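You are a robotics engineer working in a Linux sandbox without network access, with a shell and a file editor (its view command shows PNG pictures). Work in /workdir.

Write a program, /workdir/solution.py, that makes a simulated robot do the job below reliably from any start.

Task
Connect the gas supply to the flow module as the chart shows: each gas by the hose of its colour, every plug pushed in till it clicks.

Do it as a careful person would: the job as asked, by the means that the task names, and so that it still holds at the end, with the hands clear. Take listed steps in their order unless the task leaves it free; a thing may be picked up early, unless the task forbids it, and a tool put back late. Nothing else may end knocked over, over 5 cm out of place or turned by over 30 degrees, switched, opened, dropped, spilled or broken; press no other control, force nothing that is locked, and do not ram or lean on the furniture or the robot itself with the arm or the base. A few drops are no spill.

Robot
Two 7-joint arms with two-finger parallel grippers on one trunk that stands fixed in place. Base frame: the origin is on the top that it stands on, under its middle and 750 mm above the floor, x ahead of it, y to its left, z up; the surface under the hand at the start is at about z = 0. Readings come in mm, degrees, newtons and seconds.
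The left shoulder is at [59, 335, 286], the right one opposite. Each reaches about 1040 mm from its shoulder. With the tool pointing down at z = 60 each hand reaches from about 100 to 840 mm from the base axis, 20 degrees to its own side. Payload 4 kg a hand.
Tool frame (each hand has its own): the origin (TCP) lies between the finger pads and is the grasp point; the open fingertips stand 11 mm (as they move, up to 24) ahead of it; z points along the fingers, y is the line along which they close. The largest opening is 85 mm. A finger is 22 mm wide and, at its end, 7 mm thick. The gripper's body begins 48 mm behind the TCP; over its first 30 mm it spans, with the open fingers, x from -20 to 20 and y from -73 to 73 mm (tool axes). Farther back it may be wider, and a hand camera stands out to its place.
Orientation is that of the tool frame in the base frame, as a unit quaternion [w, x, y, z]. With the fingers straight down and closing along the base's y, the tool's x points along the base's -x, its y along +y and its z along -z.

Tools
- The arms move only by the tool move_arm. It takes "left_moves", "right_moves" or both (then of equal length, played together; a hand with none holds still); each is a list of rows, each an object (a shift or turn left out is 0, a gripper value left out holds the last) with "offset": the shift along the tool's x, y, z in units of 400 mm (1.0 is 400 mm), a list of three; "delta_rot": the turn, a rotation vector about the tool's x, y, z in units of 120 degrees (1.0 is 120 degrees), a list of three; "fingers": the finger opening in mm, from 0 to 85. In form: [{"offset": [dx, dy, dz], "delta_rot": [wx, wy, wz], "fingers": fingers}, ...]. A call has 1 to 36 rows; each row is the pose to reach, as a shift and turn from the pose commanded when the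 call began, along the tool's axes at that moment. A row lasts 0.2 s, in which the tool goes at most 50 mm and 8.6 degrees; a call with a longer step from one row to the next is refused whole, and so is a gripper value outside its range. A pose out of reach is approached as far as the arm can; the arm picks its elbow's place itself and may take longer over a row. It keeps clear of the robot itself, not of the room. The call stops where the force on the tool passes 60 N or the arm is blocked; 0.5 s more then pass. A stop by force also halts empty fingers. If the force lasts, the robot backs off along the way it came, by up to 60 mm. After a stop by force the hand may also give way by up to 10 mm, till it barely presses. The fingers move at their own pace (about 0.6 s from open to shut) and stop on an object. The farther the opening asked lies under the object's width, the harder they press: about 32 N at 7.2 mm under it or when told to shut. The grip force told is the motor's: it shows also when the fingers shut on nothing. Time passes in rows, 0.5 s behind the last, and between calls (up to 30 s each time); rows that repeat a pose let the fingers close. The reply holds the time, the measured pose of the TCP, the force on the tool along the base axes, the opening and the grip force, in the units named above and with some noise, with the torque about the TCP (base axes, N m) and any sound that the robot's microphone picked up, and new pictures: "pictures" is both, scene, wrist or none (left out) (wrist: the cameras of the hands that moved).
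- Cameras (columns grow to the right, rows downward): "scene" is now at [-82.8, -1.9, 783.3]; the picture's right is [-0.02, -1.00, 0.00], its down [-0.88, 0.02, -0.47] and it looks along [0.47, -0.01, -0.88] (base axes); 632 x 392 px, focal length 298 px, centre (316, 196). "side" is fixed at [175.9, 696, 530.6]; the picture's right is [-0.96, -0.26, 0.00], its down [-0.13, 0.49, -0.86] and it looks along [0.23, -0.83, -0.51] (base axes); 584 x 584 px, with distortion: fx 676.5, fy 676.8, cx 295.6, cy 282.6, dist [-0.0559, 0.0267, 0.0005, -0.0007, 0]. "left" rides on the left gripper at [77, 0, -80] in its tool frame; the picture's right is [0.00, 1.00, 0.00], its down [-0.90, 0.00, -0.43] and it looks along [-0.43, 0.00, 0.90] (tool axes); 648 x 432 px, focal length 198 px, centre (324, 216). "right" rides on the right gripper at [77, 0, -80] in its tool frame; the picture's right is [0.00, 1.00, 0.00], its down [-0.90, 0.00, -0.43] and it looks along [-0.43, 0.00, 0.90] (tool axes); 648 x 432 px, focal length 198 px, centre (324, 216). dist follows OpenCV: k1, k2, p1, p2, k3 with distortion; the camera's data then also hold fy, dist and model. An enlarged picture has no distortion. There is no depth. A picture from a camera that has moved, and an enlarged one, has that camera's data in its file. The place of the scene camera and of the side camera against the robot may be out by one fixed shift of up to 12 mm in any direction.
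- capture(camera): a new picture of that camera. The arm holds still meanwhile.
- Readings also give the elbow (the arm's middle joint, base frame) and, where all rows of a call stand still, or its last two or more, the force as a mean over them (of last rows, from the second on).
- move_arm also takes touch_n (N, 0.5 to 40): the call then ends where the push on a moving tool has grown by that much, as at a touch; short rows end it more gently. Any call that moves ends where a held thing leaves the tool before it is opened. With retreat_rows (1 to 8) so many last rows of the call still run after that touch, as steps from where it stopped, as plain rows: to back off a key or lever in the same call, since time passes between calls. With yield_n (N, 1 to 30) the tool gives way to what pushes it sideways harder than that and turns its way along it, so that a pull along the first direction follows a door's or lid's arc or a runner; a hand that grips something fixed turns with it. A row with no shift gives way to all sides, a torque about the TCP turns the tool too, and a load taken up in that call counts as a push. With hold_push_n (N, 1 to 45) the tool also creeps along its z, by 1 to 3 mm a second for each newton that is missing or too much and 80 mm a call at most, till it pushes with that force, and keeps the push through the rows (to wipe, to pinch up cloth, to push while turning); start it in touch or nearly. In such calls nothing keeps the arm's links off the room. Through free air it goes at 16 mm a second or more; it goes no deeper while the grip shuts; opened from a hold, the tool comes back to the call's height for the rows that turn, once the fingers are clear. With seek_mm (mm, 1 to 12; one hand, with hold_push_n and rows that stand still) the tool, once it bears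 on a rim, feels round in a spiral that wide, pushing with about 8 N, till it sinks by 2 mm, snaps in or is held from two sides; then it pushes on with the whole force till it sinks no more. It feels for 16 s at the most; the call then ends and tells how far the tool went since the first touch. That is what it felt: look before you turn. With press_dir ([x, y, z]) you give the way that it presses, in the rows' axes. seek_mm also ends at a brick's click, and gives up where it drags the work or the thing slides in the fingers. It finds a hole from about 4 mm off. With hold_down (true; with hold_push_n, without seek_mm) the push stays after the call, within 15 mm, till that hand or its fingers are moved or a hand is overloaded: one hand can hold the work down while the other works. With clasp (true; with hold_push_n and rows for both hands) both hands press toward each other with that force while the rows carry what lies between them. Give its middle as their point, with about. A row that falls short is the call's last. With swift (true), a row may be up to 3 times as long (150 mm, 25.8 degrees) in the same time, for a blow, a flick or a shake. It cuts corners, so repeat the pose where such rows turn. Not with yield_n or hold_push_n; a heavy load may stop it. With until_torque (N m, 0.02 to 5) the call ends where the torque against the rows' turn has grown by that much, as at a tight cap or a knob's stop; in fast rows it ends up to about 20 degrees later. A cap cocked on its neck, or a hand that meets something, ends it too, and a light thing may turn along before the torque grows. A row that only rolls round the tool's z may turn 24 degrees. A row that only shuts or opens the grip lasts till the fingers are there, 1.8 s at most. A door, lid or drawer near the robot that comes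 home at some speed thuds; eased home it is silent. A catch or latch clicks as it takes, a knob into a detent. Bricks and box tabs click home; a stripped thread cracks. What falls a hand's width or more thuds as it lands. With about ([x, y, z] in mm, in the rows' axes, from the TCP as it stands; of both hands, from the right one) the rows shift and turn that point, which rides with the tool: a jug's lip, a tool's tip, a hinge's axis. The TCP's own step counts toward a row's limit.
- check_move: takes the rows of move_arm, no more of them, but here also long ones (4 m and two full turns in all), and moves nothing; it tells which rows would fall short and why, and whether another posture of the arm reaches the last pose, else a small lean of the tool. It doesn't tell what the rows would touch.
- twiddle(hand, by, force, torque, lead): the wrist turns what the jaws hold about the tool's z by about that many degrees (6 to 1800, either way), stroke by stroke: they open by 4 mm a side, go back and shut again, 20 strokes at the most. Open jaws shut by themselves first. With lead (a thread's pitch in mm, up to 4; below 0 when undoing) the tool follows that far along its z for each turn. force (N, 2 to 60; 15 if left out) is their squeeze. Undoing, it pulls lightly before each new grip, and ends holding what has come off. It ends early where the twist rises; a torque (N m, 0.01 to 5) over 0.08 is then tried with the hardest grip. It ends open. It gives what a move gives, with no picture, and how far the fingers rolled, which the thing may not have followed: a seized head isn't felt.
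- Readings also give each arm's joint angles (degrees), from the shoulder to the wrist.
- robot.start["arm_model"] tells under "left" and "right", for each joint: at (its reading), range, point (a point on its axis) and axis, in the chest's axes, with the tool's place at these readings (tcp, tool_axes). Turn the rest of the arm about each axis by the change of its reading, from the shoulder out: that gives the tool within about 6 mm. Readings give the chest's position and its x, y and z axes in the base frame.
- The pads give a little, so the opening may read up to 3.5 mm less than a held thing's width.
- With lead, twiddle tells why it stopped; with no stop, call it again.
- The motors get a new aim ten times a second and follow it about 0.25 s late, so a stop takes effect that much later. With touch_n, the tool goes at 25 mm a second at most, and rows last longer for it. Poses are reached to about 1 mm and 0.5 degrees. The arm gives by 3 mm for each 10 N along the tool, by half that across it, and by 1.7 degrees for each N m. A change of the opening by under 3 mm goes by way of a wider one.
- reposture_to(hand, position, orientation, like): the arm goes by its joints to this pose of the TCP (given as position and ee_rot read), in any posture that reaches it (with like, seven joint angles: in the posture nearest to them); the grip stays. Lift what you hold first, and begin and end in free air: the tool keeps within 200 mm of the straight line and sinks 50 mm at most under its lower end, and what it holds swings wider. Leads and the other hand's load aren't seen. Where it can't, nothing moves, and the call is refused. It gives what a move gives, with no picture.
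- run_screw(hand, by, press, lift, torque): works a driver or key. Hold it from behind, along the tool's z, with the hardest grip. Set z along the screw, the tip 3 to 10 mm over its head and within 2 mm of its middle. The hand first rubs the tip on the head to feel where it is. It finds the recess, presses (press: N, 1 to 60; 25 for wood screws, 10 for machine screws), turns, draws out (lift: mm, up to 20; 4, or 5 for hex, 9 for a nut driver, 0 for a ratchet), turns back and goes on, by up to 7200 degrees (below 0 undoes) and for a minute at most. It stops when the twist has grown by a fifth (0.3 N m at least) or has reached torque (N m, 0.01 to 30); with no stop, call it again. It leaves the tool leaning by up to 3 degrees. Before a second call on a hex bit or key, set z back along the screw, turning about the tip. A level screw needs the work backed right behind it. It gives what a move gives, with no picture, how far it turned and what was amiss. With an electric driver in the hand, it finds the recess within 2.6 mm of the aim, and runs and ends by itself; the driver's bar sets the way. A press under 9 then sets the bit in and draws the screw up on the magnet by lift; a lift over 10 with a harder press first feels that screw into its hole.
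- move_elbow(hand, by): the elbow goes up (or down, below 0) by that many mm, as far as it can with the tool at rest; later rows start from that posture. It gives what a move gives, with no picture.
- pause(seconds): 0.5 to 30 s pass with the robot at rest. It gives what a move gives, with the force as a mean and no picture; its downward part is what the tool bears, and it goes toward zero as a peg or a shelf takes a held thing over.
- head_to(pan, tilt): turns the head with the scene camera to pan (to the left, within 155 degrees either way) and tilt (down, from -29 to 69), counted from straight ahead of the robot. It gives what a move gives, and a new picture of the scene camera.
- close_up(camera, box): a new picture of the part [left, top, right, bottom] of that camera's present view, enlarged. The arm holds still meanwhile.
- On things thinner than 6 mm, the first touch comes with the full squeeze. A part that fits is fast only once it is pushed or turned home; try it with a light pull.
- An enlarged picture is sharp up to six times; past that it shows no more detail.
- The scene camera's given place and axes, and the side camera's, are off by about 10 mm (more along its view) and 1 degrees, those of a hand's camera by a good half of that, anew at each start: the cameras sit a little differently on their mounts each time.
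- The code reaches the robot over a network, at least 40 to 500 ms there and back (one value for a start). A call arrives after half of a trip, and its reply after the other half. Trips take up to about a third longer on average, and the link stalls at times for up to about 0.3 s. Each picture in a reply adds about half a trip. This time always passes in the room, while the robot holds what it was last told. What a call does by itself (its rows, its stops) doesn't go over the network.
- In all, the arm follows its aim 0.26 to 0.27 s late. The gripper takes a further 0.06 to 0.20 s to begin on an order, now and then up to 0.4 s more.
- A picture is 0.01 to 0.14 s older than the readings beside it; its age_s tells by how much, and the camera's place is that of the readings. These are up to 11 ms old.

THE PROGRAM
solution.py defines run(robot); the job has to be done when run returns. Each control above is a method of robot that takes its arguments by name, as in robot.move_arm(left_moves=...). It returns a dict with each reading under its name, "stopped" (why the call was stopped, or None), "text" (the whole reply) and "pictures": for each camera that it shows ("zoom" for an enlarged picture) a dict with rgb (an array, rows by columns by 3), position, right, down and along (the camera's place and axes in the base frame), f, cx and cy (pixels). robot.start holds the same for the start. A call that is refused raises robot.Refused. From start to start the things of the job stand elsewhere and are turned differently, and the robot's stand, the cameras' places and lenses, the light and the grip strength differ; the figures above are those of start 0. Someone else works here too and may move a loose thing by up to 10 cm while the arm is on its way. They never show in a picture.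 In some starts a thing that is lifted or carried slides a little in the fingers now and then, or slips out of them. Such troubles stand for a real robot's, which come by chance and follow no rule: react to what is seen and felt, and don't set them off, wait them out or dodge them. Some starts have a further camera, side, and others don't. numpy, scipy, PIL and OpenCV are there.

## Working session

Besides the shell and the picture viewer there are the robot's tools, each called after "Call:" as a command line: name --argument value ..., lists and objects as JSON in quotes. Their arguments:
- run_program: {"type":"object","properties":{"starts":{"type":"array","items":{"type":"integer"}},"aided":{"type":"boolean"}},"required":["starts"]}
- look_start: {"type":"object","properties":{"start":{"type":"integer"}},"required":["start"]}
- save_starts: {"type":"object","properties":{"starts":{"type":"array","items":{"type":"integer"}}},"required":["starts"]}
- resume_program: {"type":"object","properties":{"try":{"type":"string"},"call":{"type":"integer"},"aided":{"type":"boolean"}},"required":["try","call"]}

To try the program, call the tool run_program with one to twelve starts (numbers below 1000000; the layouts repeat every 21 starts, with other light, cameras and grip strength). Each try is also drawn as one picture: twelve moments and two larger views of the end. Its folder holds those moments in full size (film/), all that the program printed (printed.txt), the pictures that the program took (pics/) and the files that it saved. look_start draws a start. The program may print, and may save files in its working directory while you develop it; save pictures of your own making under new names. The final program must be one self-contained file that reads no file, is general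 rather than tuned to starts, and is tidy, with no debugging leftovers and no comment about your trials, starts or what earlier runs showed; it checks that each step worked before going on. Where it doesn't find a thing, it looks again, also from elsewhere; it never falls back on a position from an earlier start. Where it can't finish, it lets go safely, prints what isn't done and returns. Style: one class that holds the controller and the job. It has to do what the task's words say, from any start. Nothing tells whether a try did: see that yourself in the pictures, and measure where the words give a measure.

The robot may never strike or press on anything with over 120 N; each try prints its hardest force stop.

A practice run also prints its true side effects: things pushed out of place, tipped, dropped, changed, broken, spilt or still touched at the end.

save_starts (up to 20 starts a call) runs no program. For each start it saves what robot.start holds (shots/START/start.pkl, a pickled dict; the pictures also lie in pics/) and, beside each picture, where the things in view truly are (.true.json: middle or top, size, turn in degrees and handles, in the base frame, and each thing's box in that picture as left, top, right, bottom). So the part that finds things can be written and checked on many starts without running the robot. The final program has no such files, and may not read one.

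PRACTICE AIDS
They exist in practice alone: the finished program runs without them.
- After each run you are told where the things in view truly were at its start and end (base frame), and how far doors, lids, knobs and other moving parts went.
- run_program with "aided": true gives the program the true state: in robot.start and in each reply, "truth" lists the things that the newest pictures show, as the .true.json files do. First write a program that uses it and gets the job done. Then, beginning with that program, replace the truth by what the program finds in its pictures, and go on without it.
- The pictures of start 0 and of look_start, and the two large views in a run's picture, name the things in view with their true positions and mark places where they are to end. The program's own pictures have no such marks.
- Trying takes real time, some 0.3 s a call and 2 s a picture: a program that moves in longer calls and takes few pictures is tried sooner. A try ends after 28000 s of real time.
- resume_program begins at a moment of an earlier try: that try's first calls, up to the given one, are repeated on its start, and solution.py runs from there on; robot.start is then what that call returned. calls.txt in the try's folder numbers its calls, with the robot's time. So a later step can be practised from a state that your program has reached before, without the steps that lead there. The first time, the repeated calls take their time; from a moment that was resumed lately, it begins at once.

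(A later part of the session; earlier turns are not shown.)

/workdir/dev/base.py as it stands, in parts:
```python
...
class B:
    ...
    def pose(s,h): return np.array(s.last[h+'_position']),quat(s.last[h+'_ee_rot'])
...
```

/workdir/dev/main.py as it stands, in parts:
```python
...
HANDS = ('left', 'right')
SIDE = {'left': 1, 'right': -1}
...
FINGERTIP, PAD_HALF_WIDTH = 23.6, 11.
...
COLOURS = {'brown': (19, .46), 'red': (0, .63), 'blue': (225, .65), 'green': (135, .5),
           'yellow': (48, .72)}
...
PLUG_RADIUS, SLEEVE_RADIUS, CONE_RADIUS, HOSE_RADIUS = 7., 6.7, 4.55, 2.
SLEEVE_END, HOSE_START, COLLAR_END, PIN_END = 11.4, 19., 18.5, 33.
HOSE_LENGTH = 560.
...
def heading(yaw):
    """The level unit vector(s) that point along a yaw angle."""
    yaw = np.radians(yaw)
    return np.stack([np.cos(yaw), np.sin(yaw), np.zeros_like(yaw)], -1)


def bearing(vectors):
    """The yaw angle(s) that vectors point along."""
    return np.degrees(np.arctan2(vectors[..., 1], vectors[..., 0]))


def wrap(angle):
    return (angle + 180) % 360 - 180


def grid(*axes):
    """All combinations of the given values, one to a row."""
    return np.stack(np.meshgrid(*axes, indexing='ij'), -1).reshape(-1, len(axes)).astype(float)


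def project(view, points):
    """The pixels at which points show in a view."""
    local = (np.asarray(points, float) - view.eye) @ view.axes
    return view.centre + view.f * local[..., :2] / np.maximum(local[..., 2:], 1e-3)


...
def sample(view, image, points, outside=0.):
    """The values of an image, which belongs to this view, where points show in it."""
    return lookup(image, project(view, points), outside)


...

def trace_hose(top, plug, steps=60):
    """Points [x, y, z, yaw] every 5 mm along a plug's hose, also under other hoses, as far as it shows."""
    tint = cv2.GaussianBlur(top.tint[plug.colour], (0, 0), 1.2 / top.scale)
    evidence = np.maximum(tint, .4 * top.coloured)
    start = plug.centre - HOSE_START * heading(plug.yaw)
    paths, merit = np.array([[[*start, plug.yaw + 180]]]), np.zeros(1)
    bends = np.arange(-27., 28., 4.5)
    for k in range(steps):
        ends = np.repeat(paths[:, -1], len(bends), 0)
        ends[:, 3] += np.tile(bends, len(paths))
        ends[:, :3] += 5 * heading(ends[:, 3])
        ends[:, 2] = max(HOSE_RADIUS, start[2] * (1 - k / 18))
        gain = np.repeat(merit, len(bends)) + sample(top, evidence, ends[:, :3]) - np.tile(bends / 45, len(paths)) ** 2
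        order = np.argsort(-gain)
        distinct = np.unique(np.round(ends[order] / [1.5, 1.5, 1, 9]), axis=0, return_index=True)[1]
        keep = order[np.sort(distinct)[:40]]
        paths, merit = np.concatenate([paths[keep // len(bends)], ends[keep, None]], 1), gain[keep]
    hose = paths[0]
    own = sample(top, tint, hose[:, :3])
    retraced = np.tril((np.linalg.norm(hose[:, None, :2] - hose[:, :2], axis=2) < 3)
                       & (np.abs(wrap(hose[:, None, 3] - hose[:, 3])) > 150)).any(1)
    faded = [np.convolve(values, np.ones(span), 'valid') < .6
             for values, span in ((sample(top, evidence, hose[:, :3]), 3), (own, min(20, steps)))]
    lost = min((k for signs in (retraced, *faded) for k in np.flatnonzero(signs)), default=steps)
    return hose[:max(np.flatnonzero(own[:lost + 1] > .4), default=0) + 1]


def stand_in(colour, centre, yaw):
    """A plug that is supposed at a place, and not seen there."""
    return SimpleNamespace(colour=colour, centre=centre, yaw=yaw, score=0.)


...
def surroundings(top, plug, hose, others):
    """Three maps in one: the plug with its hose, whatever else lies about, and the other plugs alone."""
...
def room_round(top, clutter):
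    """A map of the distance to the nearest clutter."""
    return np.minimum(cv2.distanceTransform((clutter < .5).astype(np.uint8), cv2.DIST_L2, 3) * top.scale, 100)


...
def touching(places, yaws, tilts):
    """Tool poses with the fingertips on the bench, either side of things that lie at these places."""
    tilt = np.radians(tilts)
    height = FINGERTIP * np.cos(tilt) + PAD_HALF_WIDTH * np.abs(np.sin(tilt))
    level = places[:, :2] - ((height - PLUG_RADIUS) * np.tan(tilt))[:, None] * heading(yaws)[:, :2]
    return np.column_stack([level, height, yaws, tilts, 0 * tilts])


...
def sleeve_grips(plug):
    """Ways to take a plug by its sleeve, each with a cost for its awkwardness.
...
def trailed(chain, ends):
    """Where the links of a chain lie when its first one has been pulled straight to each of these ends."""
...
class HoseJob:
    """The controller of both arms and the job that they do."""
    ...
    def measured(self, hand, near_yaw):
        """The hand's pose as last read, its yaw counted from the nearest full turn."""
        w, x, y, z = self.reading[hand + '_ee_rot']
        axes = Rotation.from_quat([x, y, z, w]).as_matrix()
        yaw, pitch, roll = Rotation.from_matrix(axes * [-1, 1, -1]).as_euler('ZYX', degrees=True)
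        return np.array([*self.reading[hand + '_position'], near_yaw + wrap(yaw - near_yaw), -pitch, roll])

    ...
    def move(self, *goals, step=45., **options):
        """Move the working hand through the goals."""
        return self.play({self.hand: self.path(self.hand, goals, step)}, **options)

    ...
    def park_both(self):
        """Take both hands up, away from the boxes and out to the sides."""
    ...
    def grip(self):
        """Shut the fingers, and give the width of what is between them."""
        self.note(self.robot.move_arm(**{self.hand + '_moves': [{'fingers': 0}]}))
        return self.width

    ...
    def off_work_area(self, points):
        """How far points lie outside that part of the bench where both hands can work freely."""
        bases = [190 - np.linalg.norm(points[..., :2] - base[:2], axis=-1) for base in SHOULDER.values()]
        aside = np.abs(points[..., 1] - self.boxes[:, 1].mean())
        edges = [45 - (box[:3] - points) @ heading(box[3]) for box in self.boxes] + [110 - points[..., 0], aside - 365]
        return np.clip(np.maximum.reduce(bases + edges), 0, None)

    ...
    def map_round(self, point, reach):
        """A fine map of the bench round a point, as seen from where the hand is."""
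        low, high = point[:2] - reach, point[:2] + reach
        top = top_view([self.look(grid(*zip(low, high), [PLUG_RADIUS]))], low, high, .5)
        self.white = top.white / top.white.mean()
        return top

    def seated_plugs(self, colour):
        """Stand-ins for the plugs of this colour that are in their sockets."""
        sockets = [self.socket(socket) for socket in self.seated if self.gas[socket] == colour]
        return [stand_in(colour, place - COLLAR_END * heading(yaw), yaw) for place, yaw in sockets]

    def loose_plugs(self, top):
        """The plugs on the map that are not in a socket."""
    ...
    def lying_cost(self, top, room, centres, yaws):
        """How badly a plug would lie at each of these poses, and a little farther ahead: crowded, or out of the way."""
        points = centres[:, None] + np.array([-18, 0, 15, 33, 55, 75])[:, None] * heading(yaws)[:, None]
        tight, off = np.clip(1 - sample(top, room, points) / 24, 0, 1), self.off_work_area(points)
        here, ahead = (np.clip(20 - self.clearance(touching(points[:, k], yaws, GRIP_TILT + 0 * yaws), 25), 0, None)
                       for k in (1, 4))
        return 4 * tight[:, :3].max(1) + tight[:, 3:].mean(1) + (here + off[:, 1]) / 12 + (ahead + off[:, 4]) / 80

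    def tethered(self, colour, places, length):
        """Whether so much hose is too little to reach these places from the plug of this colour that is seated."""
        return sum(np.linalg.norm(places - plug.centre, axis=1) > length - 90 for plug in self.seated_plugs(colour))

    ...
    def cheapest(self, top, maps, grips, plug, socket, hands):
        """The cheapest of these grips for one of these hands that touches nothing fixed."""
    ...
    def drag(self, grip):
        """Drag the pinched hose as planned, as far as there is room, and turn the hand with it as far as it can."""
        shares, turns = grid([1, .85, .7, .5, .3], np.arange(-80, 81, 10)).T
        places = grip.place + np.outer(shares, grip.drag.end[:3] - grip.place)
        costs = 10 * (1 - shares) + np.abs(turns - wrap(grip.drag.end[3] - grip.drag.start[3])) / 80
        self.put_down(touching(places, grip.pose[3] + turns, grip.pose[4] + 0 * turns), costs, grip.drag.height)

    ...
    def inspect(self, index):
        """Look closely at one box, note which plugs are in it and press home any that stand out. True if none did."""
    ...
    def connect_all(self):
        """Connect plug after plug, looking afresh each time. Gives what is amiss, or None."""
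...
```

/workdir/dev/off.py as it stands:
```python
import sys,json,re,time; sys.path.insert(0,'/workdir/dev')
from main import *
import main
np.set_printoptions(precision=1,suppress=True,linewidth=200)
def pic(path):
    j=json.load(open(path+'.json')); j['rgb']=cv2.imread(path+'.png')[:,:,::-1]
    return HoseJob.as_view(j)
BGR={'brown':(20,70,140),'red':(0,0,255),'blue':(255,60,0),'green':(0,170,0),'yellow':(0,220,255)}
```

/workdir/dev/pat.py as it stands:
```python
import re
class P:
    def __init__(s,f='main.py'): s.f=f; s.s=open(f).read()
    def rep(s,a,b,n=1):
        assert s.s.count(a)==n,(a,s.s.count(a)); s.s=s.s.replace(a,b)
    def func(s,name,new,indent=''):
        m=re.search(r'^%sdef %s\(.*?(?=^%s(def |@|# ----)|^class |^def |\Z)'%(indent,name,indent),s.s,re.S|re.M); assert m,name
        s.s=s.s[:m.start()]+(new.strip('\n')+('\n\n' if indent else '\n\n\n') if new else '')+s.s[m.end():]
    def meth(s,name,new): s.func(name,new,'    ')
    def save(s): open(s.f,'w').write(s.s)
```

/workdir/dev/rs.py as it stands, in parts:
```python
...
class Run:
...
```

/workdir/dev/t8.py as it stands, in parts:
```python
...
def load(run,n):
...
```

```bash
cd /workdir/dev; cat > p18.py <<'E'
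from pat import P
p=P()
p.func('hose_grips','''
def hose_grips(drags):
    """Ways to pinch a hose for each of these drags, each with a cost for its awkwardness."""
    index, skew, flip, tilt, gape, side = grid(range(len(drags)), np.arange(-56, 57, 14), [0, 180], [0, 8, 16],
                                               [12, 17, 24], [-1, 0, 1]).T
    drags = np.array(drags)[index.astype(int)]
    starts, aside = np.array([drag.start for drag in drags]), side * (gape / 2 - 5)
    places = starts[:, :3] + aside[:, None] * heading(starts[:, 3] + 90)
    costs = (2 + np.array([drag.cost for drag in drags]) + (skew / 50) ** 2 + tilt / 24 + np.abs(aside) / 12
             + np.clip(20 - gape, 0, None) / 20)
    openings = (gape + 2 * PAD_HALF_WIDTH * np.abs(np.sin(np.radians(skew)))) / np.cos(np.radians(skew))
    return SimpleNamespace(pinch=True, place=places, pose=touching(places, starts[:, 3] + skew + flip, tilt),
                           cost=costs, opening=openings, run=0 * places, drag=drags)
''')
p.rep('''def far_end(top, plugs):''','''def hose_near(top, colour, point):
    """A short stretch of hose beside a point [x, y, z, yaw], in order along that yaw; None if no hose is there."""
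    offsets = np.arange(-14, 14.5, .5)
    places = point[:3] + np.outer(offsets, heading(point[3] + 90))
    tint = sample(top, top.tint[colour], places[:, None] + np.outer(np.arange(-9, 10), heading(point[3]))).mean(1)
    match = ndimage.gaussian_filter1d(tint, 3) - np.abs(offsets) / 80
    if match.max() < .2:
        return None
    back, on = (trace_hose(top, stand_in(colour, places[match.argmax()] + HOSE_START * heading(yaw), yaw), 8)
                for yaw in (point[3], point[3] + 180))
    return np.vstack([back[:0:-1] + [0, 0, 0, 180], on])


def far_end(top, plugs):''')
p.rep('''    return landing + ploughed + 3.5 * on_own + 4 * on_others
''','''    return (landing + ploughed + 3.5 * on_own + 4 * on_others) * (2 if grips.pinch else 1)
''')
p.meth('drags','''
    def drags(self, top, clutter, plug, hose):
        """For places along the hose, the best way to drag the plug into the open by pinching the hose there.

        The more often a plug has been tried in vain, the farther it is to move. Where its hose passes under
        a connected one, the plug has to be drawn out by the same way.
        """
        least_move = np.clip(25 * len(self.tried[plug.colour]), 50, 125)
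        room = room_round(top, clutter)
        hanging = room_round(top, clutter * sum(top.tint[self.gas[socket]] for socket in self.seated))
        covered = sample(top, hanging, hose[:, :3], 100.) < 1.5
        lengths, ways = grid([35, 60, 85, 115, 150, 190, 240, 300], np.arange(0, 360, 15)).T
        shares = np.linspace(0, 1, 25)[:, None, None]
        drags = []
        for k in range(3, len(hose), 3):
            track = hose[k, :3] + (15 + shares * (lengths[:, None] - 15)) * heading(ways)
            chains = trailed(np.vstack([hose[k::-3, :3], plug.centre]), track[-1])
            progress = np.linalg.norm(chains[-1] - plug.centre, axis=1) / least_move
            if covered[:k].any():
                last = np.flatnonzero(covered[:k])[-1]
                drawn = np.linalg.norm(track[-1] - hose[last, :3], axis=1) - 5 * (k - last)
                progress = drawn / max(least_move, 5 * last + 60)
            crosses = sample(top, hanging, track, 100.).min(0) < 15
            costs = (self.lying_cost(top, room, chains[-1], bearing(chains[-1] - chains[-2])) + 4 * crosses
                     + 10 * np.clip(1 - progress, 0, None) + lengths / 250 + k / 30 + self.off_work_area(track[-1]) / 15
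                     + 20 * self.tethered(plug.colour, track[-1], HOSE_LENGTH - 5 * k))
            best = costs.argmin()
            drags.append(SimpleNamespace(start=hose[k], cost=costs[best], end=track[-1, best],
                                         turn=wrap(bearing(chains[0, best] - chains[1, best]) - hose[k, 3]),
                                         height=5 if sample(top, room, track[:, best], 100.).min() > 13 else 20))
        return drags
''')
p.meth('refined','''
    def refined(self, grip):
        """The grip as a close look from above shows it; None if things have moved or lie worse than they seemed."""
        top, colour = self.map_round(grip.place, 75), grip.plug.colour
        plugs = self.loose_plugs(top)
        plugs.sort(key=lambda plug: np.linalg.norm(plug.centre - grip.plug.centre) + 100 * (plug.colour != colour))
        found = plugs and plugs[0].colour == colour and np.linalg.norm(plugs[0].centre - grip.plug.centre) < 35
        plug = plugs.pop(0) if found else grip.plug
        if grip.pinch:
            hose = hose_near(top, colour, grip.drag.start)
            near = [] if hose is None else hose[np.linalg.norm(hose[:, :3] - grip.place, axis=1) < 22]
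            if not len(near):
                return None
            grips = hose_grips([SimpleNamespace(**{**vars(grip.drag), 'start': point}) for point in near])
        elif found:
            hose, grips = trace_hose(top, plug, 11), sleeve_grips(plug)
        else:
            return None
        closer = self.cheapest(top, surroundings(top, plug, hose, plugs), grips, plug, grip.socket, [self.hand])
        closer.eye = top.eye
        return closer if closer.cost < max(grip.cost + 1 + 2 * grip.pinch, 3.5) + len(self.tried[colour]) else None
''')
p.rep("(3.2 if grip.pinch else 7.5)","(5.5 if grip.pinch else 7.5)")
p.rep('''        places = grip.place + np.outer(shares, grip.drag.end[:3] - grip.place)
        costs = 10 * (1 - shares) + np.abs(turns - wrap(grip.drag.end[3] - grip.drag.start[3])) / 80
''','''        places = grip.place + np.outer(shares, grip.drag.end - grip.place)
        costs = 10 * (1 - shares) + np.abs(turns - grip.drag.turn) / 80
''')
p.save()
E
python p18.py; awk 'length>120' main.py
cat > t14.py <<'E'
# how often a full trace from one plug ends at the other plug, for two sets of bends
from t8 import *
import inspect as I, random
src=open('main.py').read(); a=src.index('def trace_hose'); b=src.index('def stand_in')
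def variant(*reps):
    s=src[a:b]
    for x,y in reps: assert x in s; s=s.replace(x,y)
    d=dict(globals()); exec(s,d); return d['trace_hose']
V={'now':variant(),
 'sharp':variant(("np.arange(-27., 28., 4.5)","np.array([-54,-45,-36,*np.arange(-27., 28., 4.5),36,45,54])"),("np.tile(bends / 45, len(paths)) ** 2","np.tile(np.minimum((bends / 45) ** 2, np.abs(bends) / 75), len(paths))")),
 'sharp45':variant(("np.arange(-27., 28., 4.5)","np.array([-45,-36,*np.arange(-27., 28., 4.5),36,45])"),("np.tile(bends / 45, len(paths)) ** 2","np.tile(np.minimum((bends / 45) ** 2, np.abs(bends) / 65), len(paths))"))}
F=sorted(glob.glob('../runs/0[12]*/top*.pkl')); random.seed(1); F=random.sample(F,90)
res={k:[] for k in V}
for f in F:
    try: j,top=load(f.split('/')[2],int(f[-7:-4]))
    except Exception as e: continue
    plugs=j.loose_plugs(top)
    for c in COLOURS:
        loose=[p for p in plugs if p.colour==c]; both=loose+j.seated_plugs(c)
        if len(both)==2 and loose:
            for x,y in (both,both[::-1]):
                for k,t in V.items():
                    h=t(top,x,112); res[k].append((np.linalg.norm(project(top,h[80:,:3])-project(top,y.centre),axis=1).min(initial=999)<45,x.score==0))
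for k,r in res.items(): r=np.array(r); print(k,len(r),r[:,0].mean().round(3),r[r[:,1],0].mean().round(3),r[:,1].sum())
E
time python t14.py 2>&1 | tail -5
```

```text
now 510 0.802 0.603 73
sharp 510 0.804 0.589 73
sharp45 510 0.8 0.575 73
real	3m35.949s
user	3m35.134s
sys	0m0.649s
```

```bash
cd /workdir/dev; cat > p19.py <<'E'
from pat import P
p=P()
p.rep('''            hose = hose_near(top, colour, grip.drag.start)
            near = [] if hose is None else hose[np.linalg.norm(hose[:, :3] - grip.place, axis=1) < 22]
            if not len(near):
                return None
            grips = hose_grips([SimpleNamespace(**{**vars(grip.drag), 'start': point}) for point in near])
''','''            hose = hose_near(top, colour, grip.drag.start)
            drags = [SimpleNamespace(**{**vars(grip.drag), 'start': point}) for point in hose
                     if np.linalg.norm(point[:3] - grip.place) < 22 and np.linalg.norm(point[:3] - plug.centre) > 32]
            if not drags:
                return None
            grips = hose_grips(drags)
            grips.cost[np.abs(wrap(grips.pose[:, 3] - grip.pose[3])) > 75] = np.inf
''')
p.rep('''in order along that yaw; None if no hose is there."""''','''in order along that yaw; empty if no hose is there."""''')
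p.rep('''    if match.max() < .2:
        return None
    back, on''','''    if match.max() < .2:
        return np.zeros((0, 4))
    back, on''')
p.save()
E
python p19.py; awk 'length>120' main.py; time TR=3 python rs.py 033_start3008 0 11 16 17 33 35 37 39 41 45 49 55 | cut -c1-150
```

```text
[0] NEXT seated 0 loose 10 red at [395.1  74.5] yaw -84 sc 1.61 -> (0, 1) right reach 49 pose [384.7 125.3  25.7 -23.5  16.    0. ] open 54 cost 6.40 
[0] NEXT seated 7 loose 3 yellow at [104.1 -38.9] yaw 175 sc 1.38 -> (0, 4) left reach 0 pose [113.6 -39.7  24.9 175.2   8.    0. ] open 20 cost 5.78 
[0] NEXT seated 9 loose 1 red at [348.7  20.5] yaw -94 sc 1.18 -> (1, 3) right reach 0 pose [ 349.3   22.9   24.9 -104.2    8.     0. ] open 30 cost 8
[0] NEXT seated 9 loose 1 red at [354.7  48.5] yaw -99 sc 1.29 -> (1, 3) right reach 205 pose [172.  142.1  23.6 -13.5   0.    0. ] open 24 cost 14.70
[0] NEXT seated 9 loose 1 red at [374.1  55.5] yaw -119 sc 1.41 -> (1, 3) right reach 168 pose [248.1 167.1  23.6  26.2   0.    0. ] open 25 cost 16.6
[0] NEXT seated 9 loose 1 red at [365.3 110.5] yaw -34 sc 1.47 -> (1, 3) right reach 260 pose [282.  355.4  25.7  34.3  16.    0. ] open 39 cost 20.36
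[0] NEXT seated 9 loose 1 red at [368.5 107.7] yaw -27 sc 1.51 -> (1, 3) right reach 174 pose [260.4 243.7  23.6 -67.5   0.    0. ] open 17 cost 16.69
[0] NEXT seated 9 loose 1 red at [367.3 107.9] yaw -26 sc 1.53 -> (1, 3) right reach 182 pose [277.1 266.4  23.6 -75.3   0.    0. ] open 17 cost 15.58
[0] NEXT seated 9 loose 1 red at [369.7 100.9] yaw -37 sc 1.53 -> (1, 3) right reach 256 pose [244.3 324.   23.6 -39.1   0.    0. ] open 76 cost 21.10
[0] NEXT seated 9 loose 1 red at [369.3  99.9] yaw -35 sc 1.50 -> (1, 3) right reach 255 pose [245.2 322.4  23.6 -42.4   0.    0. ] open 76 cost 21.12
[0] NEXT seated 9 loose 1 red at [376.7 103.9] yaw -17 sc 1.52 -> (1, 3) right reach 204 pose [ 276.7  281.5   23.6 -111.3    0.     0. ] open 17 cost
[0] NEXT seated 9 loose 1 red at [386.1 107.1] yaw -19 sc 1.47 -> (1, 3) right reach 234 pose [ 281.6  316.5   23.6 -109.2    0.     0. ] open 24 cost
real	0m50.301s
user	0m47.913s
sys	0m3.136s
```

View /tmp/a.png

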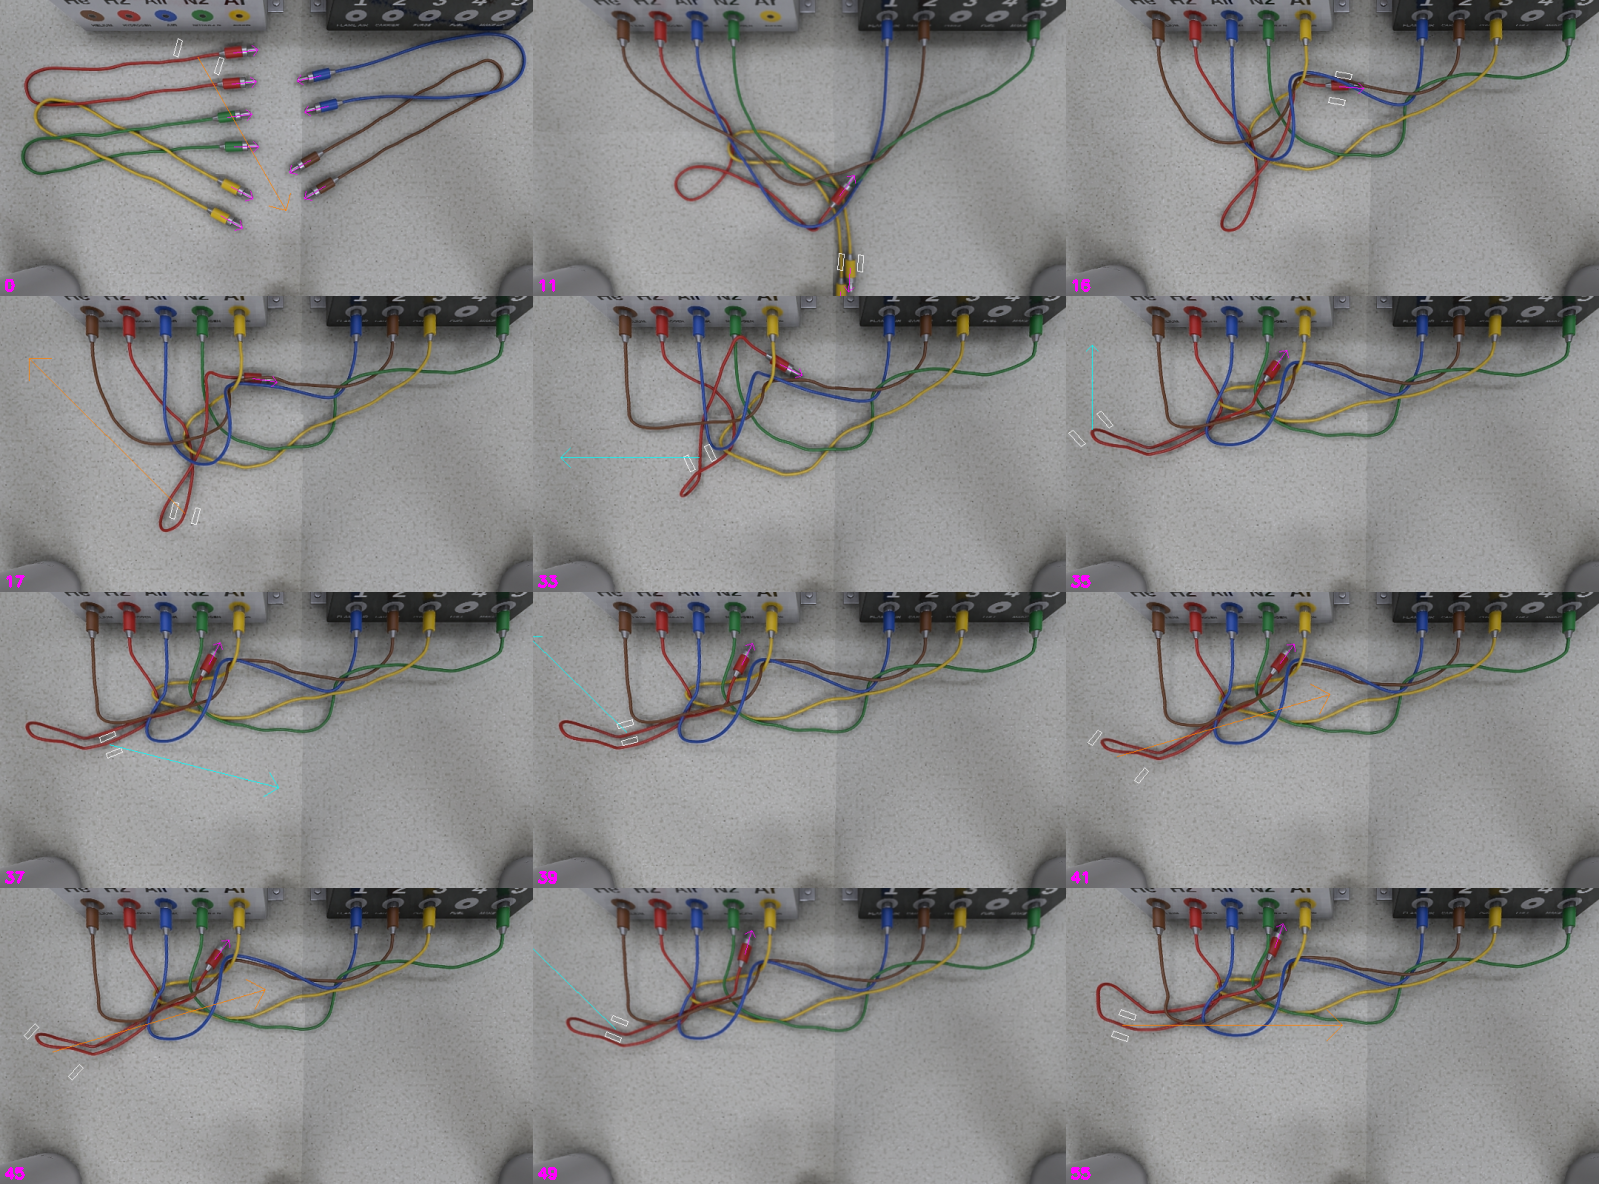

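```bash
cd /workdir/dev; cat > p20.py <<'E'
from pat import P
p=P()
p.rep('''        The more often a plug has been tried in vain, the farther it is to move. Where its hose passes under
        a connected one, the plug has to be drawn out by the same way.
''','''        The more often a plug has been tried in vain, the farther it is to move.
''')
p.rep('''        covered = sample(top, hanging, hose[:, :3], 100.) < 1.5
''','')
p.rep('''            if covered[:k].any():
                last = np.flatnonzero(covered[:k])[-1]
                drawn = np.linalg.norm(track[-1] - hose[last, :3], axis=1) - 5 * (k - last)
                progress = drawn / max(least_move, 5 * last + 60)
''','')
p.rep('''    return (landing + ploughed + 3.5 * on_own + 4 * on_others) * (2 if grips.pinch else 1)
''','''    lies_low = np.interp(grips.place[:, 2], [HOSE_RADIUS, 2.2 * HOSE_RADIUS], [1, 0])
    return (landing + ploughed + 3.5 * on_own + 4 * on_others) * (1 + lies_low)
''')
p.rep('''    """For each grip, a cost for what lies under and between the fingers where they come down, and in their way."""
''','''    """For each grip, a cost for what lies under and between the fingers where they come down, and in their way.

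    It counts double for a hose that lies flat on the bench: fingers that stand on anything pass over it.
    """
''')
p.save()
E
python p20.py; awk 'length>120' main.py; time TR=3 python rs.py 033_start3008 17 33 35 37 39 41 45 49 55 | cut -c1-150
```

```text
[0] NEXT seated 9 loose 1 red at [354.7  48.5] yaw -99 sc 1.29 -> (1, 3) right reach 205 pose [172.  142.1  23.6 -13.5   0.    0. ] open 24 cost 13.49
[0] NEXT seated 9 loose 1 red at [374.1  55.5] yaw -119 sc 1.41 -> (1, 3) right reach 168 pose [248.1 167.1  23.6  26.2   0.    0. ] open 25 cost 13.0
[0] NEXT seated 9 loose 1 red at [365.3 110.5] yaw -34 sc 1.47 -> (1, 3) right reach 260 pose [282.  355.4  25.7  34.3  16.    0. ] open 39 cost 13.42
[0] NEXT seated 9 loose 1 red at [368.5 107.7] yaw -27 sc 1.51 -> (1, 3) right reach 174 pose [260.4 243.7  23.6 -67.5   0.    0. ] open 17 cost 14.68
[0] NEXT seated 9 loose 1 red at [367.3 107.9] yaw -26 sc 1.53 -> (1, 3) right reach 228 pose [ 288.9  321.9   23.6 -106.8    0.     0. ] open 17 cost
[0] NEXT seated 9 loose 1 red at [369.7 100.9] yaw -37 sc 1.53 -> (1, 3) right reach 256 pose [244.3 324.   23.6 -39.1   0.    0. ] open 76 cost 16.07
[0] NEXT seated 9 loose 1 red at [369.3  99.9] yaw -35 sc 1.50 -> (1, 3) right reach 255 pose [245.2 322.4  23.6 -42.4   0.    0. ] open 76 cost 16.10
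[0] NEXT seated 9 loose 1 red at [376.7 103.9] yaw -17 sc 1.52 -> (1, 3) right reach 236 pose [ 290.9  324.2   23.6 -111.3    0.     0. ] open 17 cost
[0] NEXT seated 9 loose 1 red at [386.1 107.1] yaw -19 sc 1.47 -> (1, 3) right reach 234 pose [ 281.6  316.5   23.6 -109.2    0.     0. ] open 24 cost
real	0m33.039s
user	0m31.397s
sys	0m2.596s
```

View /tmp/a.png

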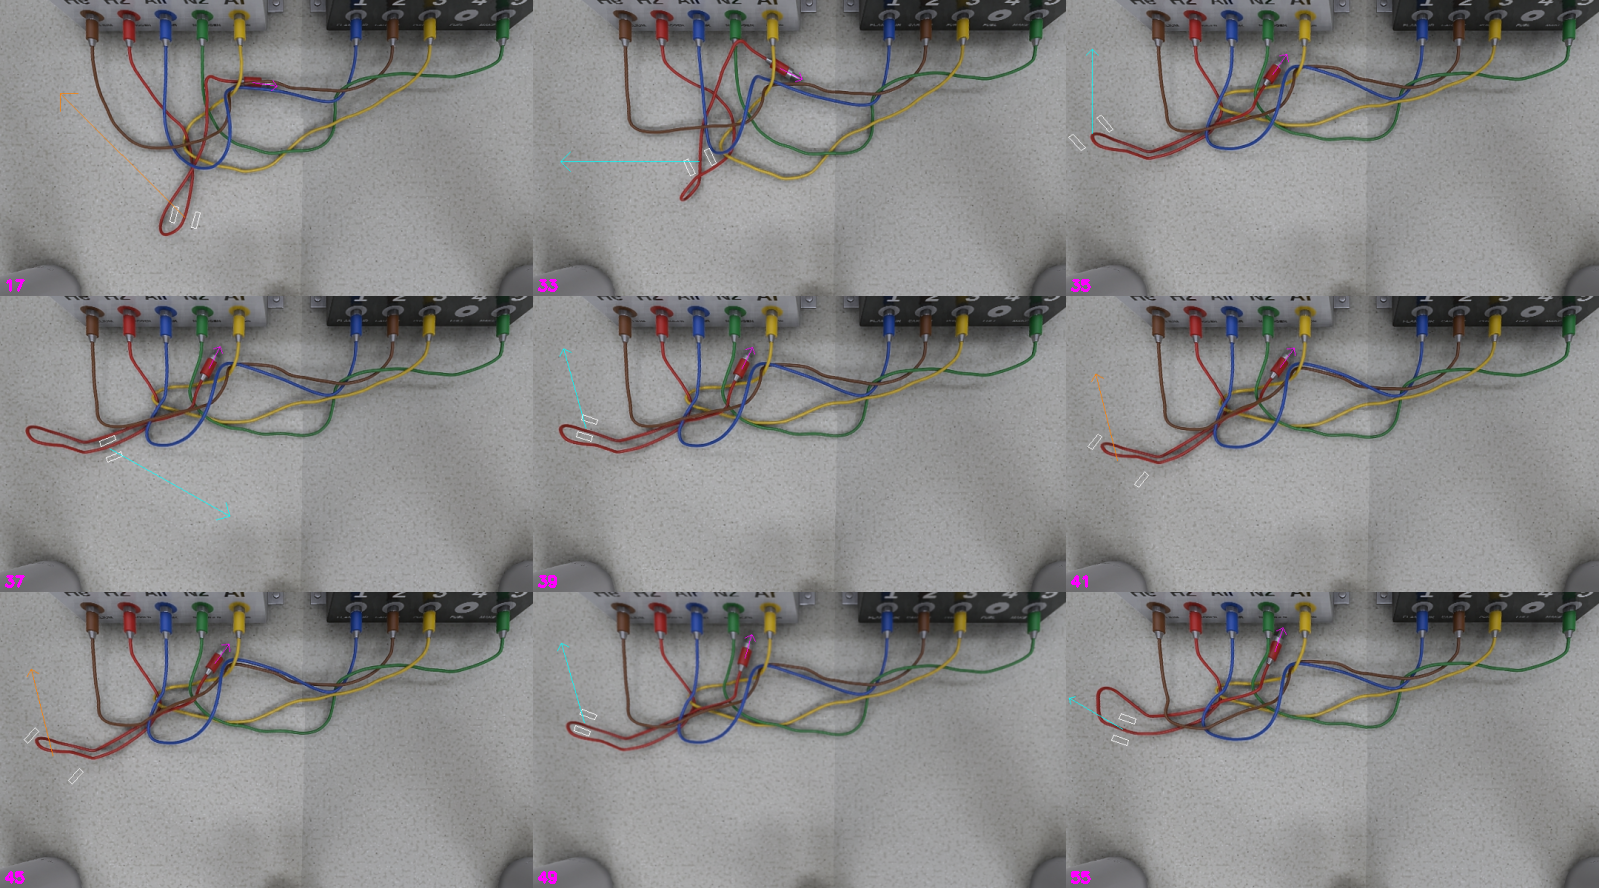

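```bash
cd /workdir/dev; cat > t15.py <<'E'
from rs import *
r=Run(sys.argv[1])
for n in map(int,sys.argv[2:]):
    j,top=r.load(n); plugs=j.loose_plugs(top); plug=plugs[0]
    j.tried[plug.colour]=[SimpleNamespace(pinch=False,place=np.zeros(3),run=np.zeros(3),hand="left")]*3
    hose=trace_hose(top,plug); maps=surroundings(top,plug,hose,j.seated_plugs(plug.colour))
    print('map',n,len(hose))
    for i,d in enumerate(j.drags(top,maps[...,1],plug,hose)):
        if i%2 and i>4: continue
        g=j.cheapest(top,maps,hose_grips([d]),plug,(1,3),HANDS); k=3*i+3
        mv=np.linalg.norm(trailed(np.vstack([hose[k::-3,:3],plug.centre]),d.end[None])[-1,0]-plug.centre)
        print(k,d.start[:2].round(),d.end[:2].round(),f'drag {d.cost:.1f} rest {g.cost-d.cost:.1f} move {mv:.0f}')
E
python t15.py 033_start3008 17 37 45
```

```text
map 17 61
3 [356.  82.] [ 144. -130.] drag 5.3 rest inf move 242
6 [361.  96.] [ 149. -116.] drag 5.4 rest inf move 215
9 [360. 111.] [ 148. -101.] drag 5.6 rest inf move 193
12 [347. 116.] [134. -96.] drag 5.9 rest 11.4 move 188
15 [332. 112.] [101.  49.] drag 7.0 rest 12.0 move 166
21 [302. 112.] [ 302. -128.] drag 7.8 rest 19.3 move 72
27 [273. 117.] [335. 349.] drag 8.9 rest 20.2 move 157
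33 [245. 128.] [134. 158.] drag 10.5 rest 21.5 move 75
39 [216. 133.] [311. 297.] drag 11.1 rest 14.0 move 77
45 [186. 138.] [356. 308.] drag 11.5 rest 2.5 move 77
51 [159. 149.] [254. 313.] drag 11.6 rest 2.1 move 74
57 [154. 175.] [324. 344.] drag 11.5 rest 3.3 move 92
map 37 59
3 [339. 124.] [149. 124.] drag 4.9 rest 15.3 move 187
6 [324. 128.] [141.  79.] drag 5.0 rest 16.8 move 181
9 [312. 137.] [148.  42.] drag 5.1 rest 21.0 move 169
12 [307. 151.] [137. -19.] drag 5.4 rest 20.6 move 190
15 [303. 165.] [133.  -5.] drag 5.5 rest 20.4 move 175
21 [293. 193.] [123.  23.] drag 6.1 rest 19.6 move 153
27 [276. 218.] [146. 143.] drag 5.7 rest 12.7 move 98
33 [264. 245.] [169.  80.] drag 6.7 rest 8.0 move 79
39 [256. 274.] [234. 356.] drag 7.7 rest 9.1 move 77
45 [263. 303.] [263. 388.] drag 9.6 rest 8.7 move 74
51 [267. 333.] [378. 362.] drag 11.8 rest 3.0 move 78
57 [283. 356.] [398. 356.] drag 12.9 rest 5.6 move 74
map 45 58
3 [341. 119.] [158.  70.] drag 4.9 rest 11.9 move 180
6 [328. 126.] [163.  31.] drag 5.0 rest 12.7 move 170
9 [317. 135.] [152.  40.] drag 5.3 rest 15.1 move 164
12 [312. 150.] [143. -20.] drag 5.4 rest 15.8 move 182
15 [307. 164.] [137.  -6.] drag 5.5 rest 25.3 move 170
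21 [290. 187.] [120.  18.] drag 6.1 rest 22.1 move 158
27 [270. 210.] [150.   2.] drag 8.4 rest 19.5 move 129
33 [253. 235.] [147. 129.] drag 10.5 rest 16.3 move 89
39 [243. 263.] [324. 344.] drag 10.9 rest 15.7 move 84
45 [249. 292.] [349. 349.] drag 11.1 rest 10.5 move 81
51 [252. 321.] [363. 351.] drag 11.5 rest 4.6 move 76
57 [267. 345.] [382. 345.] drag 12.3 rest 4.3 move 73
```

```bash
cd /workdir/dev; cat > p21.py <<'E'
from pat import P
p=P()
p.rep('''        The more often a plug has been tried in vain, the farther it is to move.
''','''        The more often a plug has been tried in vain, the farther it is to move. Where its hose passes under
        a connected one, only as much counts as is drawn out from there.
''')
p.rep('''        lengths, ways = grid([35,''','''        covered = np.flatnonzero(sample(top, hanging, hose[:, :3], 100.) < 1.5)
        lengths, ways = grid([35,''')
p.rep('''            progress = np.linalg.norm(chains[-1] - plug.centre, axis=1) / least_move
''','''            moved = np.linalg.norm(chains[-1] - plug.centre, axis=1)
            for last in covered[covered < k][-1:]:
                out = track[-1] - hose[last, :3]
                onward = np.abs(wrap(bearing(out) - hose[last, 3])) < 110
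                moved = np.minimum(moved, onward * np.linalg.norm(out, axis=1) - 5 * (k - last))
''')
p.rep('''                     + 10 * np.clip(1 - progress, 0, None) + lengths / 250 + k / 30 + self.off_work_area(track[-1]) / 15
                     + 20 * self''','''                     + 10 * np.clip(1 - moved / least_move, 0, 1.2) + lengths / 250 + k / 30
                     + self.off_work_area(track[-1]) / 15
                     + 20 * self''')
p.rep('''    """For each grip, a cost for what lies under and between the fingers where they come down, and in their way.

    It counts double for a hose that lies flat on the bench: fingers that stand on anything pass over it.
    """
''','''    """For each grip, a cost for what lies under and between the fingers where they come down, and in their way.

    A hose that lies flat on the bench needs the most room, as fingers that stand on anything shut above it.
    Yet a pinch that misses does little harm, so its cost levels off.
    """
''')
p.rep('''    lies_low = np.interp(grips.place[:, 2], [HOSE_RADIUS, 2.2 * HOSE_RADIUS], [1, 0])
    return (landing + ploughed + 3.5 * on_own + 4 * on_others) * (1 + lies_low)
''','''    flat = np.interp(grips.place[:, 2], [HOSE_RADIUS, 2.2 * HOSE_RADIUS], [1, 0])
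    costs = (landing + ploughed + 3.5 * on_own + 4 * on_others) * (1 + flat)
    return 8 * np.log1p(costs / 8) if grips.pinch else costs
''')
p.save()
E
python p21.py; awk 'length>120' main.py; time TR=3 python rs.py 033_start3008 17 33 35 37 39 41 45 49 55 | cut -c1-160
```

```text
[0] NEXT seated 9 loose 1 red at [354.7  48.5] yaw -99 sc 1.29 -> (1, 3) right reach 220 pose [158.7 148.9  23.6 -31.5   0.    0. ] open 24 cost 13.67 run 0 /tm
[0] NEXT seated 9 loose 1 red at [374.1  55.5] yaw -119 sc 1.41 -> (1, 3) right reach 168 pose [248.1 167.1  23.6  26.2   0.    0. ] open 25 cost 12.90 run 0 /t
[0] NEXT seated 9 loose 1 red at [365.3 110.5] yaw -34 sc 1.47 -> (1, 3) right reach 49 pose [326.1 140.4  23.6  -1.7   0.    0. ] open 31 cost 12.73 run 0 /tmp
[0] NEXT seated 9 loose 1 red at [368.5 107.7] yaw -27 sc 1.51 -> (1, 3) right reach 174 pose [260.4 243.7  23.6 -67.5   0.    0. ] open 17 cost 13.43 run 0 /tm
[0] NEXT seated 9 loose 1 red at [367.3 107.9] yaw -26 sc 1.53 -> (1, 3) right reach 182 pose [277.1 266.4  23.6 -75.3   0.    0. ] open 17 cost 12.12 run 0 /tm
[0] NEXT seated 9 loose 1 red at [369.7 100.9] yaw -37 sc 1.53 -> (1, 3) right reach 49 pose [329.1 128.1  23.6  -9.1   0.    0. ] open 30 cost 14.20 run 0 /tmp
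[0] NEXT seated 9 loose 1 red at [369.3  99.9] yaw -35 sc 1.50 -> (1, 3) right reach 34 pose [340.7 118.   23.6 -12.4   0.    0. ] open 18 cost 13.87 run 0 /tmp
[0] NEXT seated 9 loose 1 red at [376.7 103.9] yaw -17 sc 1.52 -> (1, 3) left reach 34 pose [342.  115.   24.9 -12.3   8.    0. ] open 12 cost 12.58 run 0 /tmp/
[0] NEXT seated 9 loose 1 red at [386.1 107.1] yaw -19 sc 1.47 -> (1, 3) right reach 34 pose [353.3 122.4  24.9 -28.2   8.    0. ] open 12 cost 13.04 run 0 /tmp
real	0m41.967s
user	0m39.762s
sys	0m3.256s
```

View /tmp/a.png

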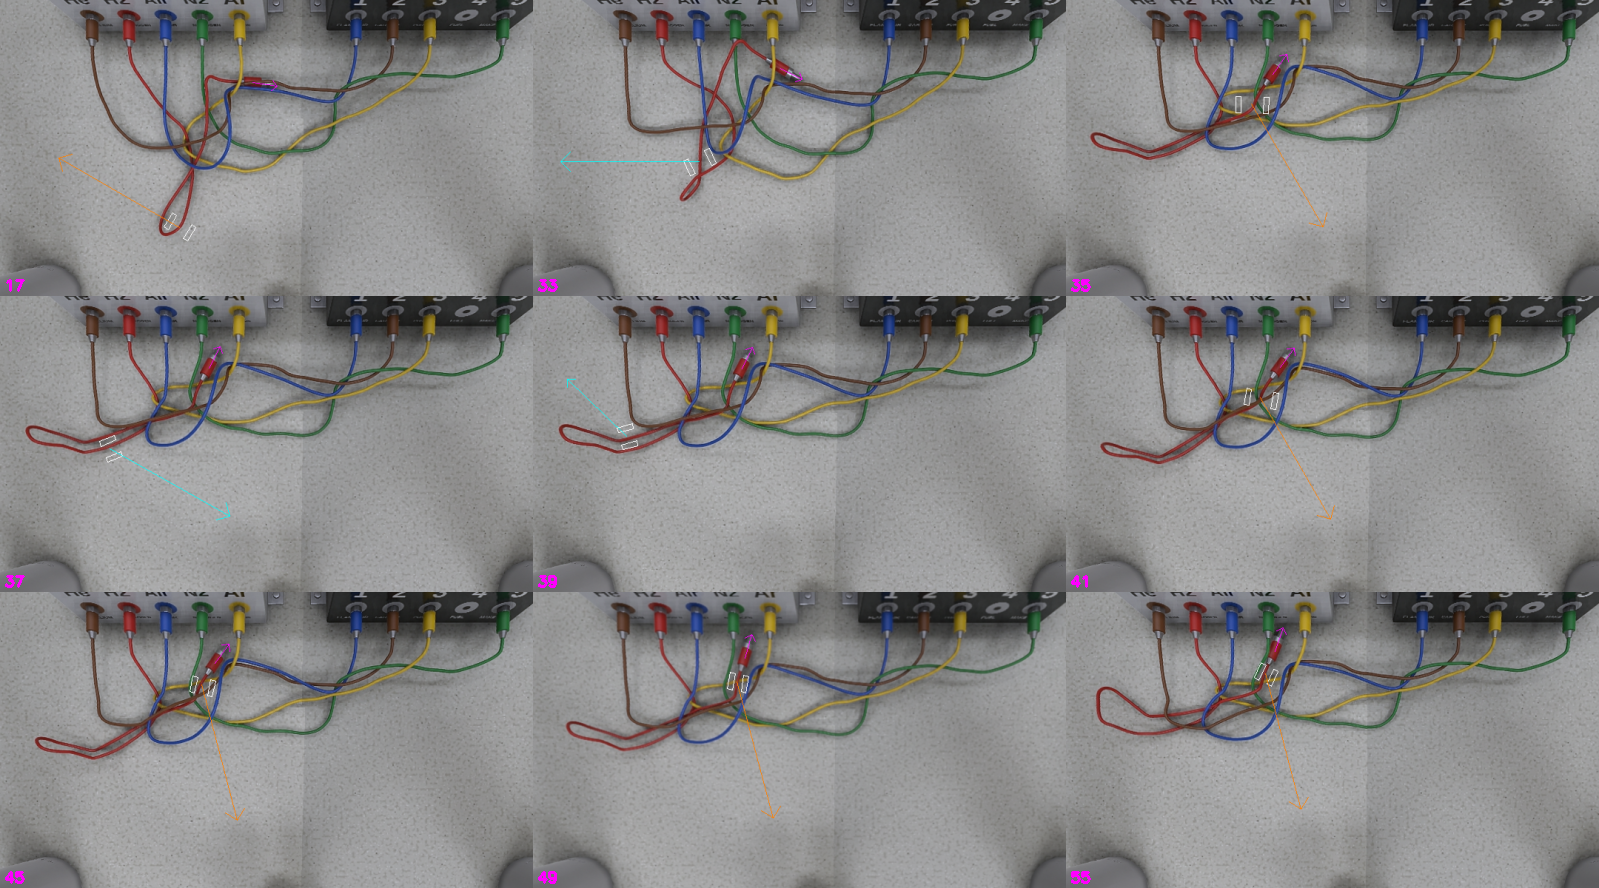

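```bash
cd /workdir/dev; cat > p22.py <<'E'
from pat import P
p=P()
p.rep('''            best = costs.argmin()
            drags.append(SimpleNamespace(start=hose[k], cost=costs[best], end=track[-1, best],
                                         turn=wrap(bearing(chains[0, best] - chains[1, best]) - hose[k, 3]),
                                         height=5 if sample(top, room, track[:, best], 100.).min() > 13 else 20))
''','''            best = costs.argmin()
            height = 40 if crosses[best] else 20 if sample(top, room, track[:, best], 100.).min() < 13 else 5
            drags.append(SimpleNamespace(start=hose[k], end=track[-1, best], height=height, cost=costs[best],
                                         turn=wrap(bearing(chains[0, best] - chains[1, best]) - hose[k, 3])))
''')
p.save()
E
python p22.py; awk 'length>120' main.py
cat > mkres.py <<'E'
# mkres.py RUN : writes ../solution.py = main+dbg+resume wrapper with this run's calibration
from rs import *
r=Run(sys.argv[1])
w=f'''
MOST_STEPS = {sys.argv[2]}
class _Proxy:
    def __init__(s, robot):
        s._r = robot; st = dict(robot.pause(seconds=.5)); st['pictures'] = {{h: robot.capture(camera=h)['pictures'][h] for h in HANDS}}; s.start = st
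    def __getattr__(s, n): return getattr(s._r, n)
def run(robot):
    j = HoseJob(_Proxy(robot))
    for h in HANDS: j.aim[h] = j.measured(h, 60 * SIDE[h])
    j.hand = min(HANDS, key=lambda h: abs(j.aim[h][1]))
    j.fix = {{h: np.array(v) for h, v in { {h:r.cal[h][0].round(4).tolist() for h in HANDS} }.items()}}
    j.boxes_seen_by = {{h: np.array(v) for h, v in { {h:r.cal[h][1].round(3).tolist() for h in HANDS} }.items()}}
    j.gas = {{(k // 5, k % 5): c for k, c in enumerate('brown red blue green yellow blue brown yellow red green'.split())}}
    j.inspect(0); j.inspect(1)
    print(j.connect_all()); j.park_both()
'''
open('../solution.py','w').write(open('main.py').read()+open('dbg.py').read()+w)
E
python mkres.py 033_start3008 22; tail -12 ../solution.py | cut -c1-200
```

```text
    def __init__(s, robot):
        s._r = robot; st = dict(robot.pause(seconds=.5)); st['pictures'] = {h: robot.capture(camera=h)['pictures'][h] for h in HANDS}; s.start = st
    def __getattr__(s, n): return getattr(s._r, n)
def run(robot):
    j = HoseJob(_Proxy(robot))
    for h in HANDS: j.aim[h] = j.measured(h, 60 * SIDE[h])
    j.hand = min(HANDS, key=lambda h: abs(j.aim[h][1]))
    j.fix = {h: np.array(v) for h, v in {'left': [-8.5161, 1.1887, 3.6318, 0.5234, 0.0128, 0.0058], 'right': [2.6676, -1.3274, -1.5391, -0.424, -0.7426, 0.0637]}.items()}
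    j.boxes_seen_by = {h: np.array(v) for h, v in {'left': [[426.156, 155.555, 39.846, -0.006], [426.295, -174.479, 39.654, 0.012]], 'right': [[426.006, 154.045, 40.569, 0.074], [426.36, -175.9, 40.28
    j.gas = {(k // 5, k % 5): c for k, c in enumerate('brown red blue green yellow blue brown yellow red green'.split())}
    j.inspect(0); j.inspect(1)
    print(j.connect_all()); j.park_both()
```

Call:
resume_program --try "033_start3008" --call 627

```text
start 3008: the program ran to its end; ended at 1681 s after 227 calls; force stops 0; side effects: none; picture: runs/034_start3008/film.png
truly, at the start (base frame, mm): brown hose middle [310.0, -173.0, 3.0]; brown hose plug middle [210.0, -43.0, 7.0], turned 30.0 degrees; brown hose plug middle [246.0, -22.0, 7.0], turned -152.0 degrees; red hose middle [356.0, 232.0, 3.0]; red hose plug middle [352.0, 72.0, 7.0], turned 4.0 degrees; red hose plug middle [394.0, 69.0, 7.0], turned 7.0 degrees; blue hose middle [370.0, -199.0, 4.0]; blue hose plug middle [320.0, -46.0, 7.0], turned 13.0 degrees; blue hose plug middle [362.0, -36.0, 7.0], turned -167.0 degrees; green hose middle [268.0, 234.0, 5.0]; green hose plug middle [267.0, 68.0, 7.0], turned -179.0 degrees; green hose plug middle [308.0, 78.0, 7.0], turned -172.0 degrees; yellow hose middle [264.0, 225.0, 5.0]; yellow hose plug middle [170.0, 88.0, 7.0], turned 153.0 degrees; yellow hose plug middle [209.0, 74.0, 7.0], turned 153.0 degrees
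truly, at the end (base frame, mm): brown hose middle [315.0, 42.0, 20.0]; brown hose plug middle [413.0, 247.0, 40.0], turned 90.0 degrees; brown hose plug middle [413.0, -129.0, 40.0], turned 90.0 degrees; red hose middle [332.0, -13.0, 22.0]; red hose plug middle [413.0, 201.0, 40.0], turned -102.0 degrees; red hose plug middle [413.0, -220.0, 40.0], turned -93.0 degrees; blue hose middle [292.0, 43.0, 19.0]; blue hose plug middle [413.0, 155.0, 40.0], turned -93.0 degrees; blue hose plug middle [412.0, -83.0, 40.0], turned 86.0 degrees; green hose middle [323.0, -47.0, 23.0]; green hose plug middle [413.0, -267.0, 40.0], turned 92.0 degrees; green hose plug middle [412.0, 109.0, 40.0], turned -93.0 degrees; yellow hose middle [332.0, -13.0, 20.0]; yellow hose plug middle [413.0, 63.0, 40.0], turned 89.0 degrees; yellow hose plug middle [413.0, -174.0, 40.0], turned 86.0 degrees; red banded collection tube middle [358.0, -565.0, 48.0], turned -90.0 degrees
None
```

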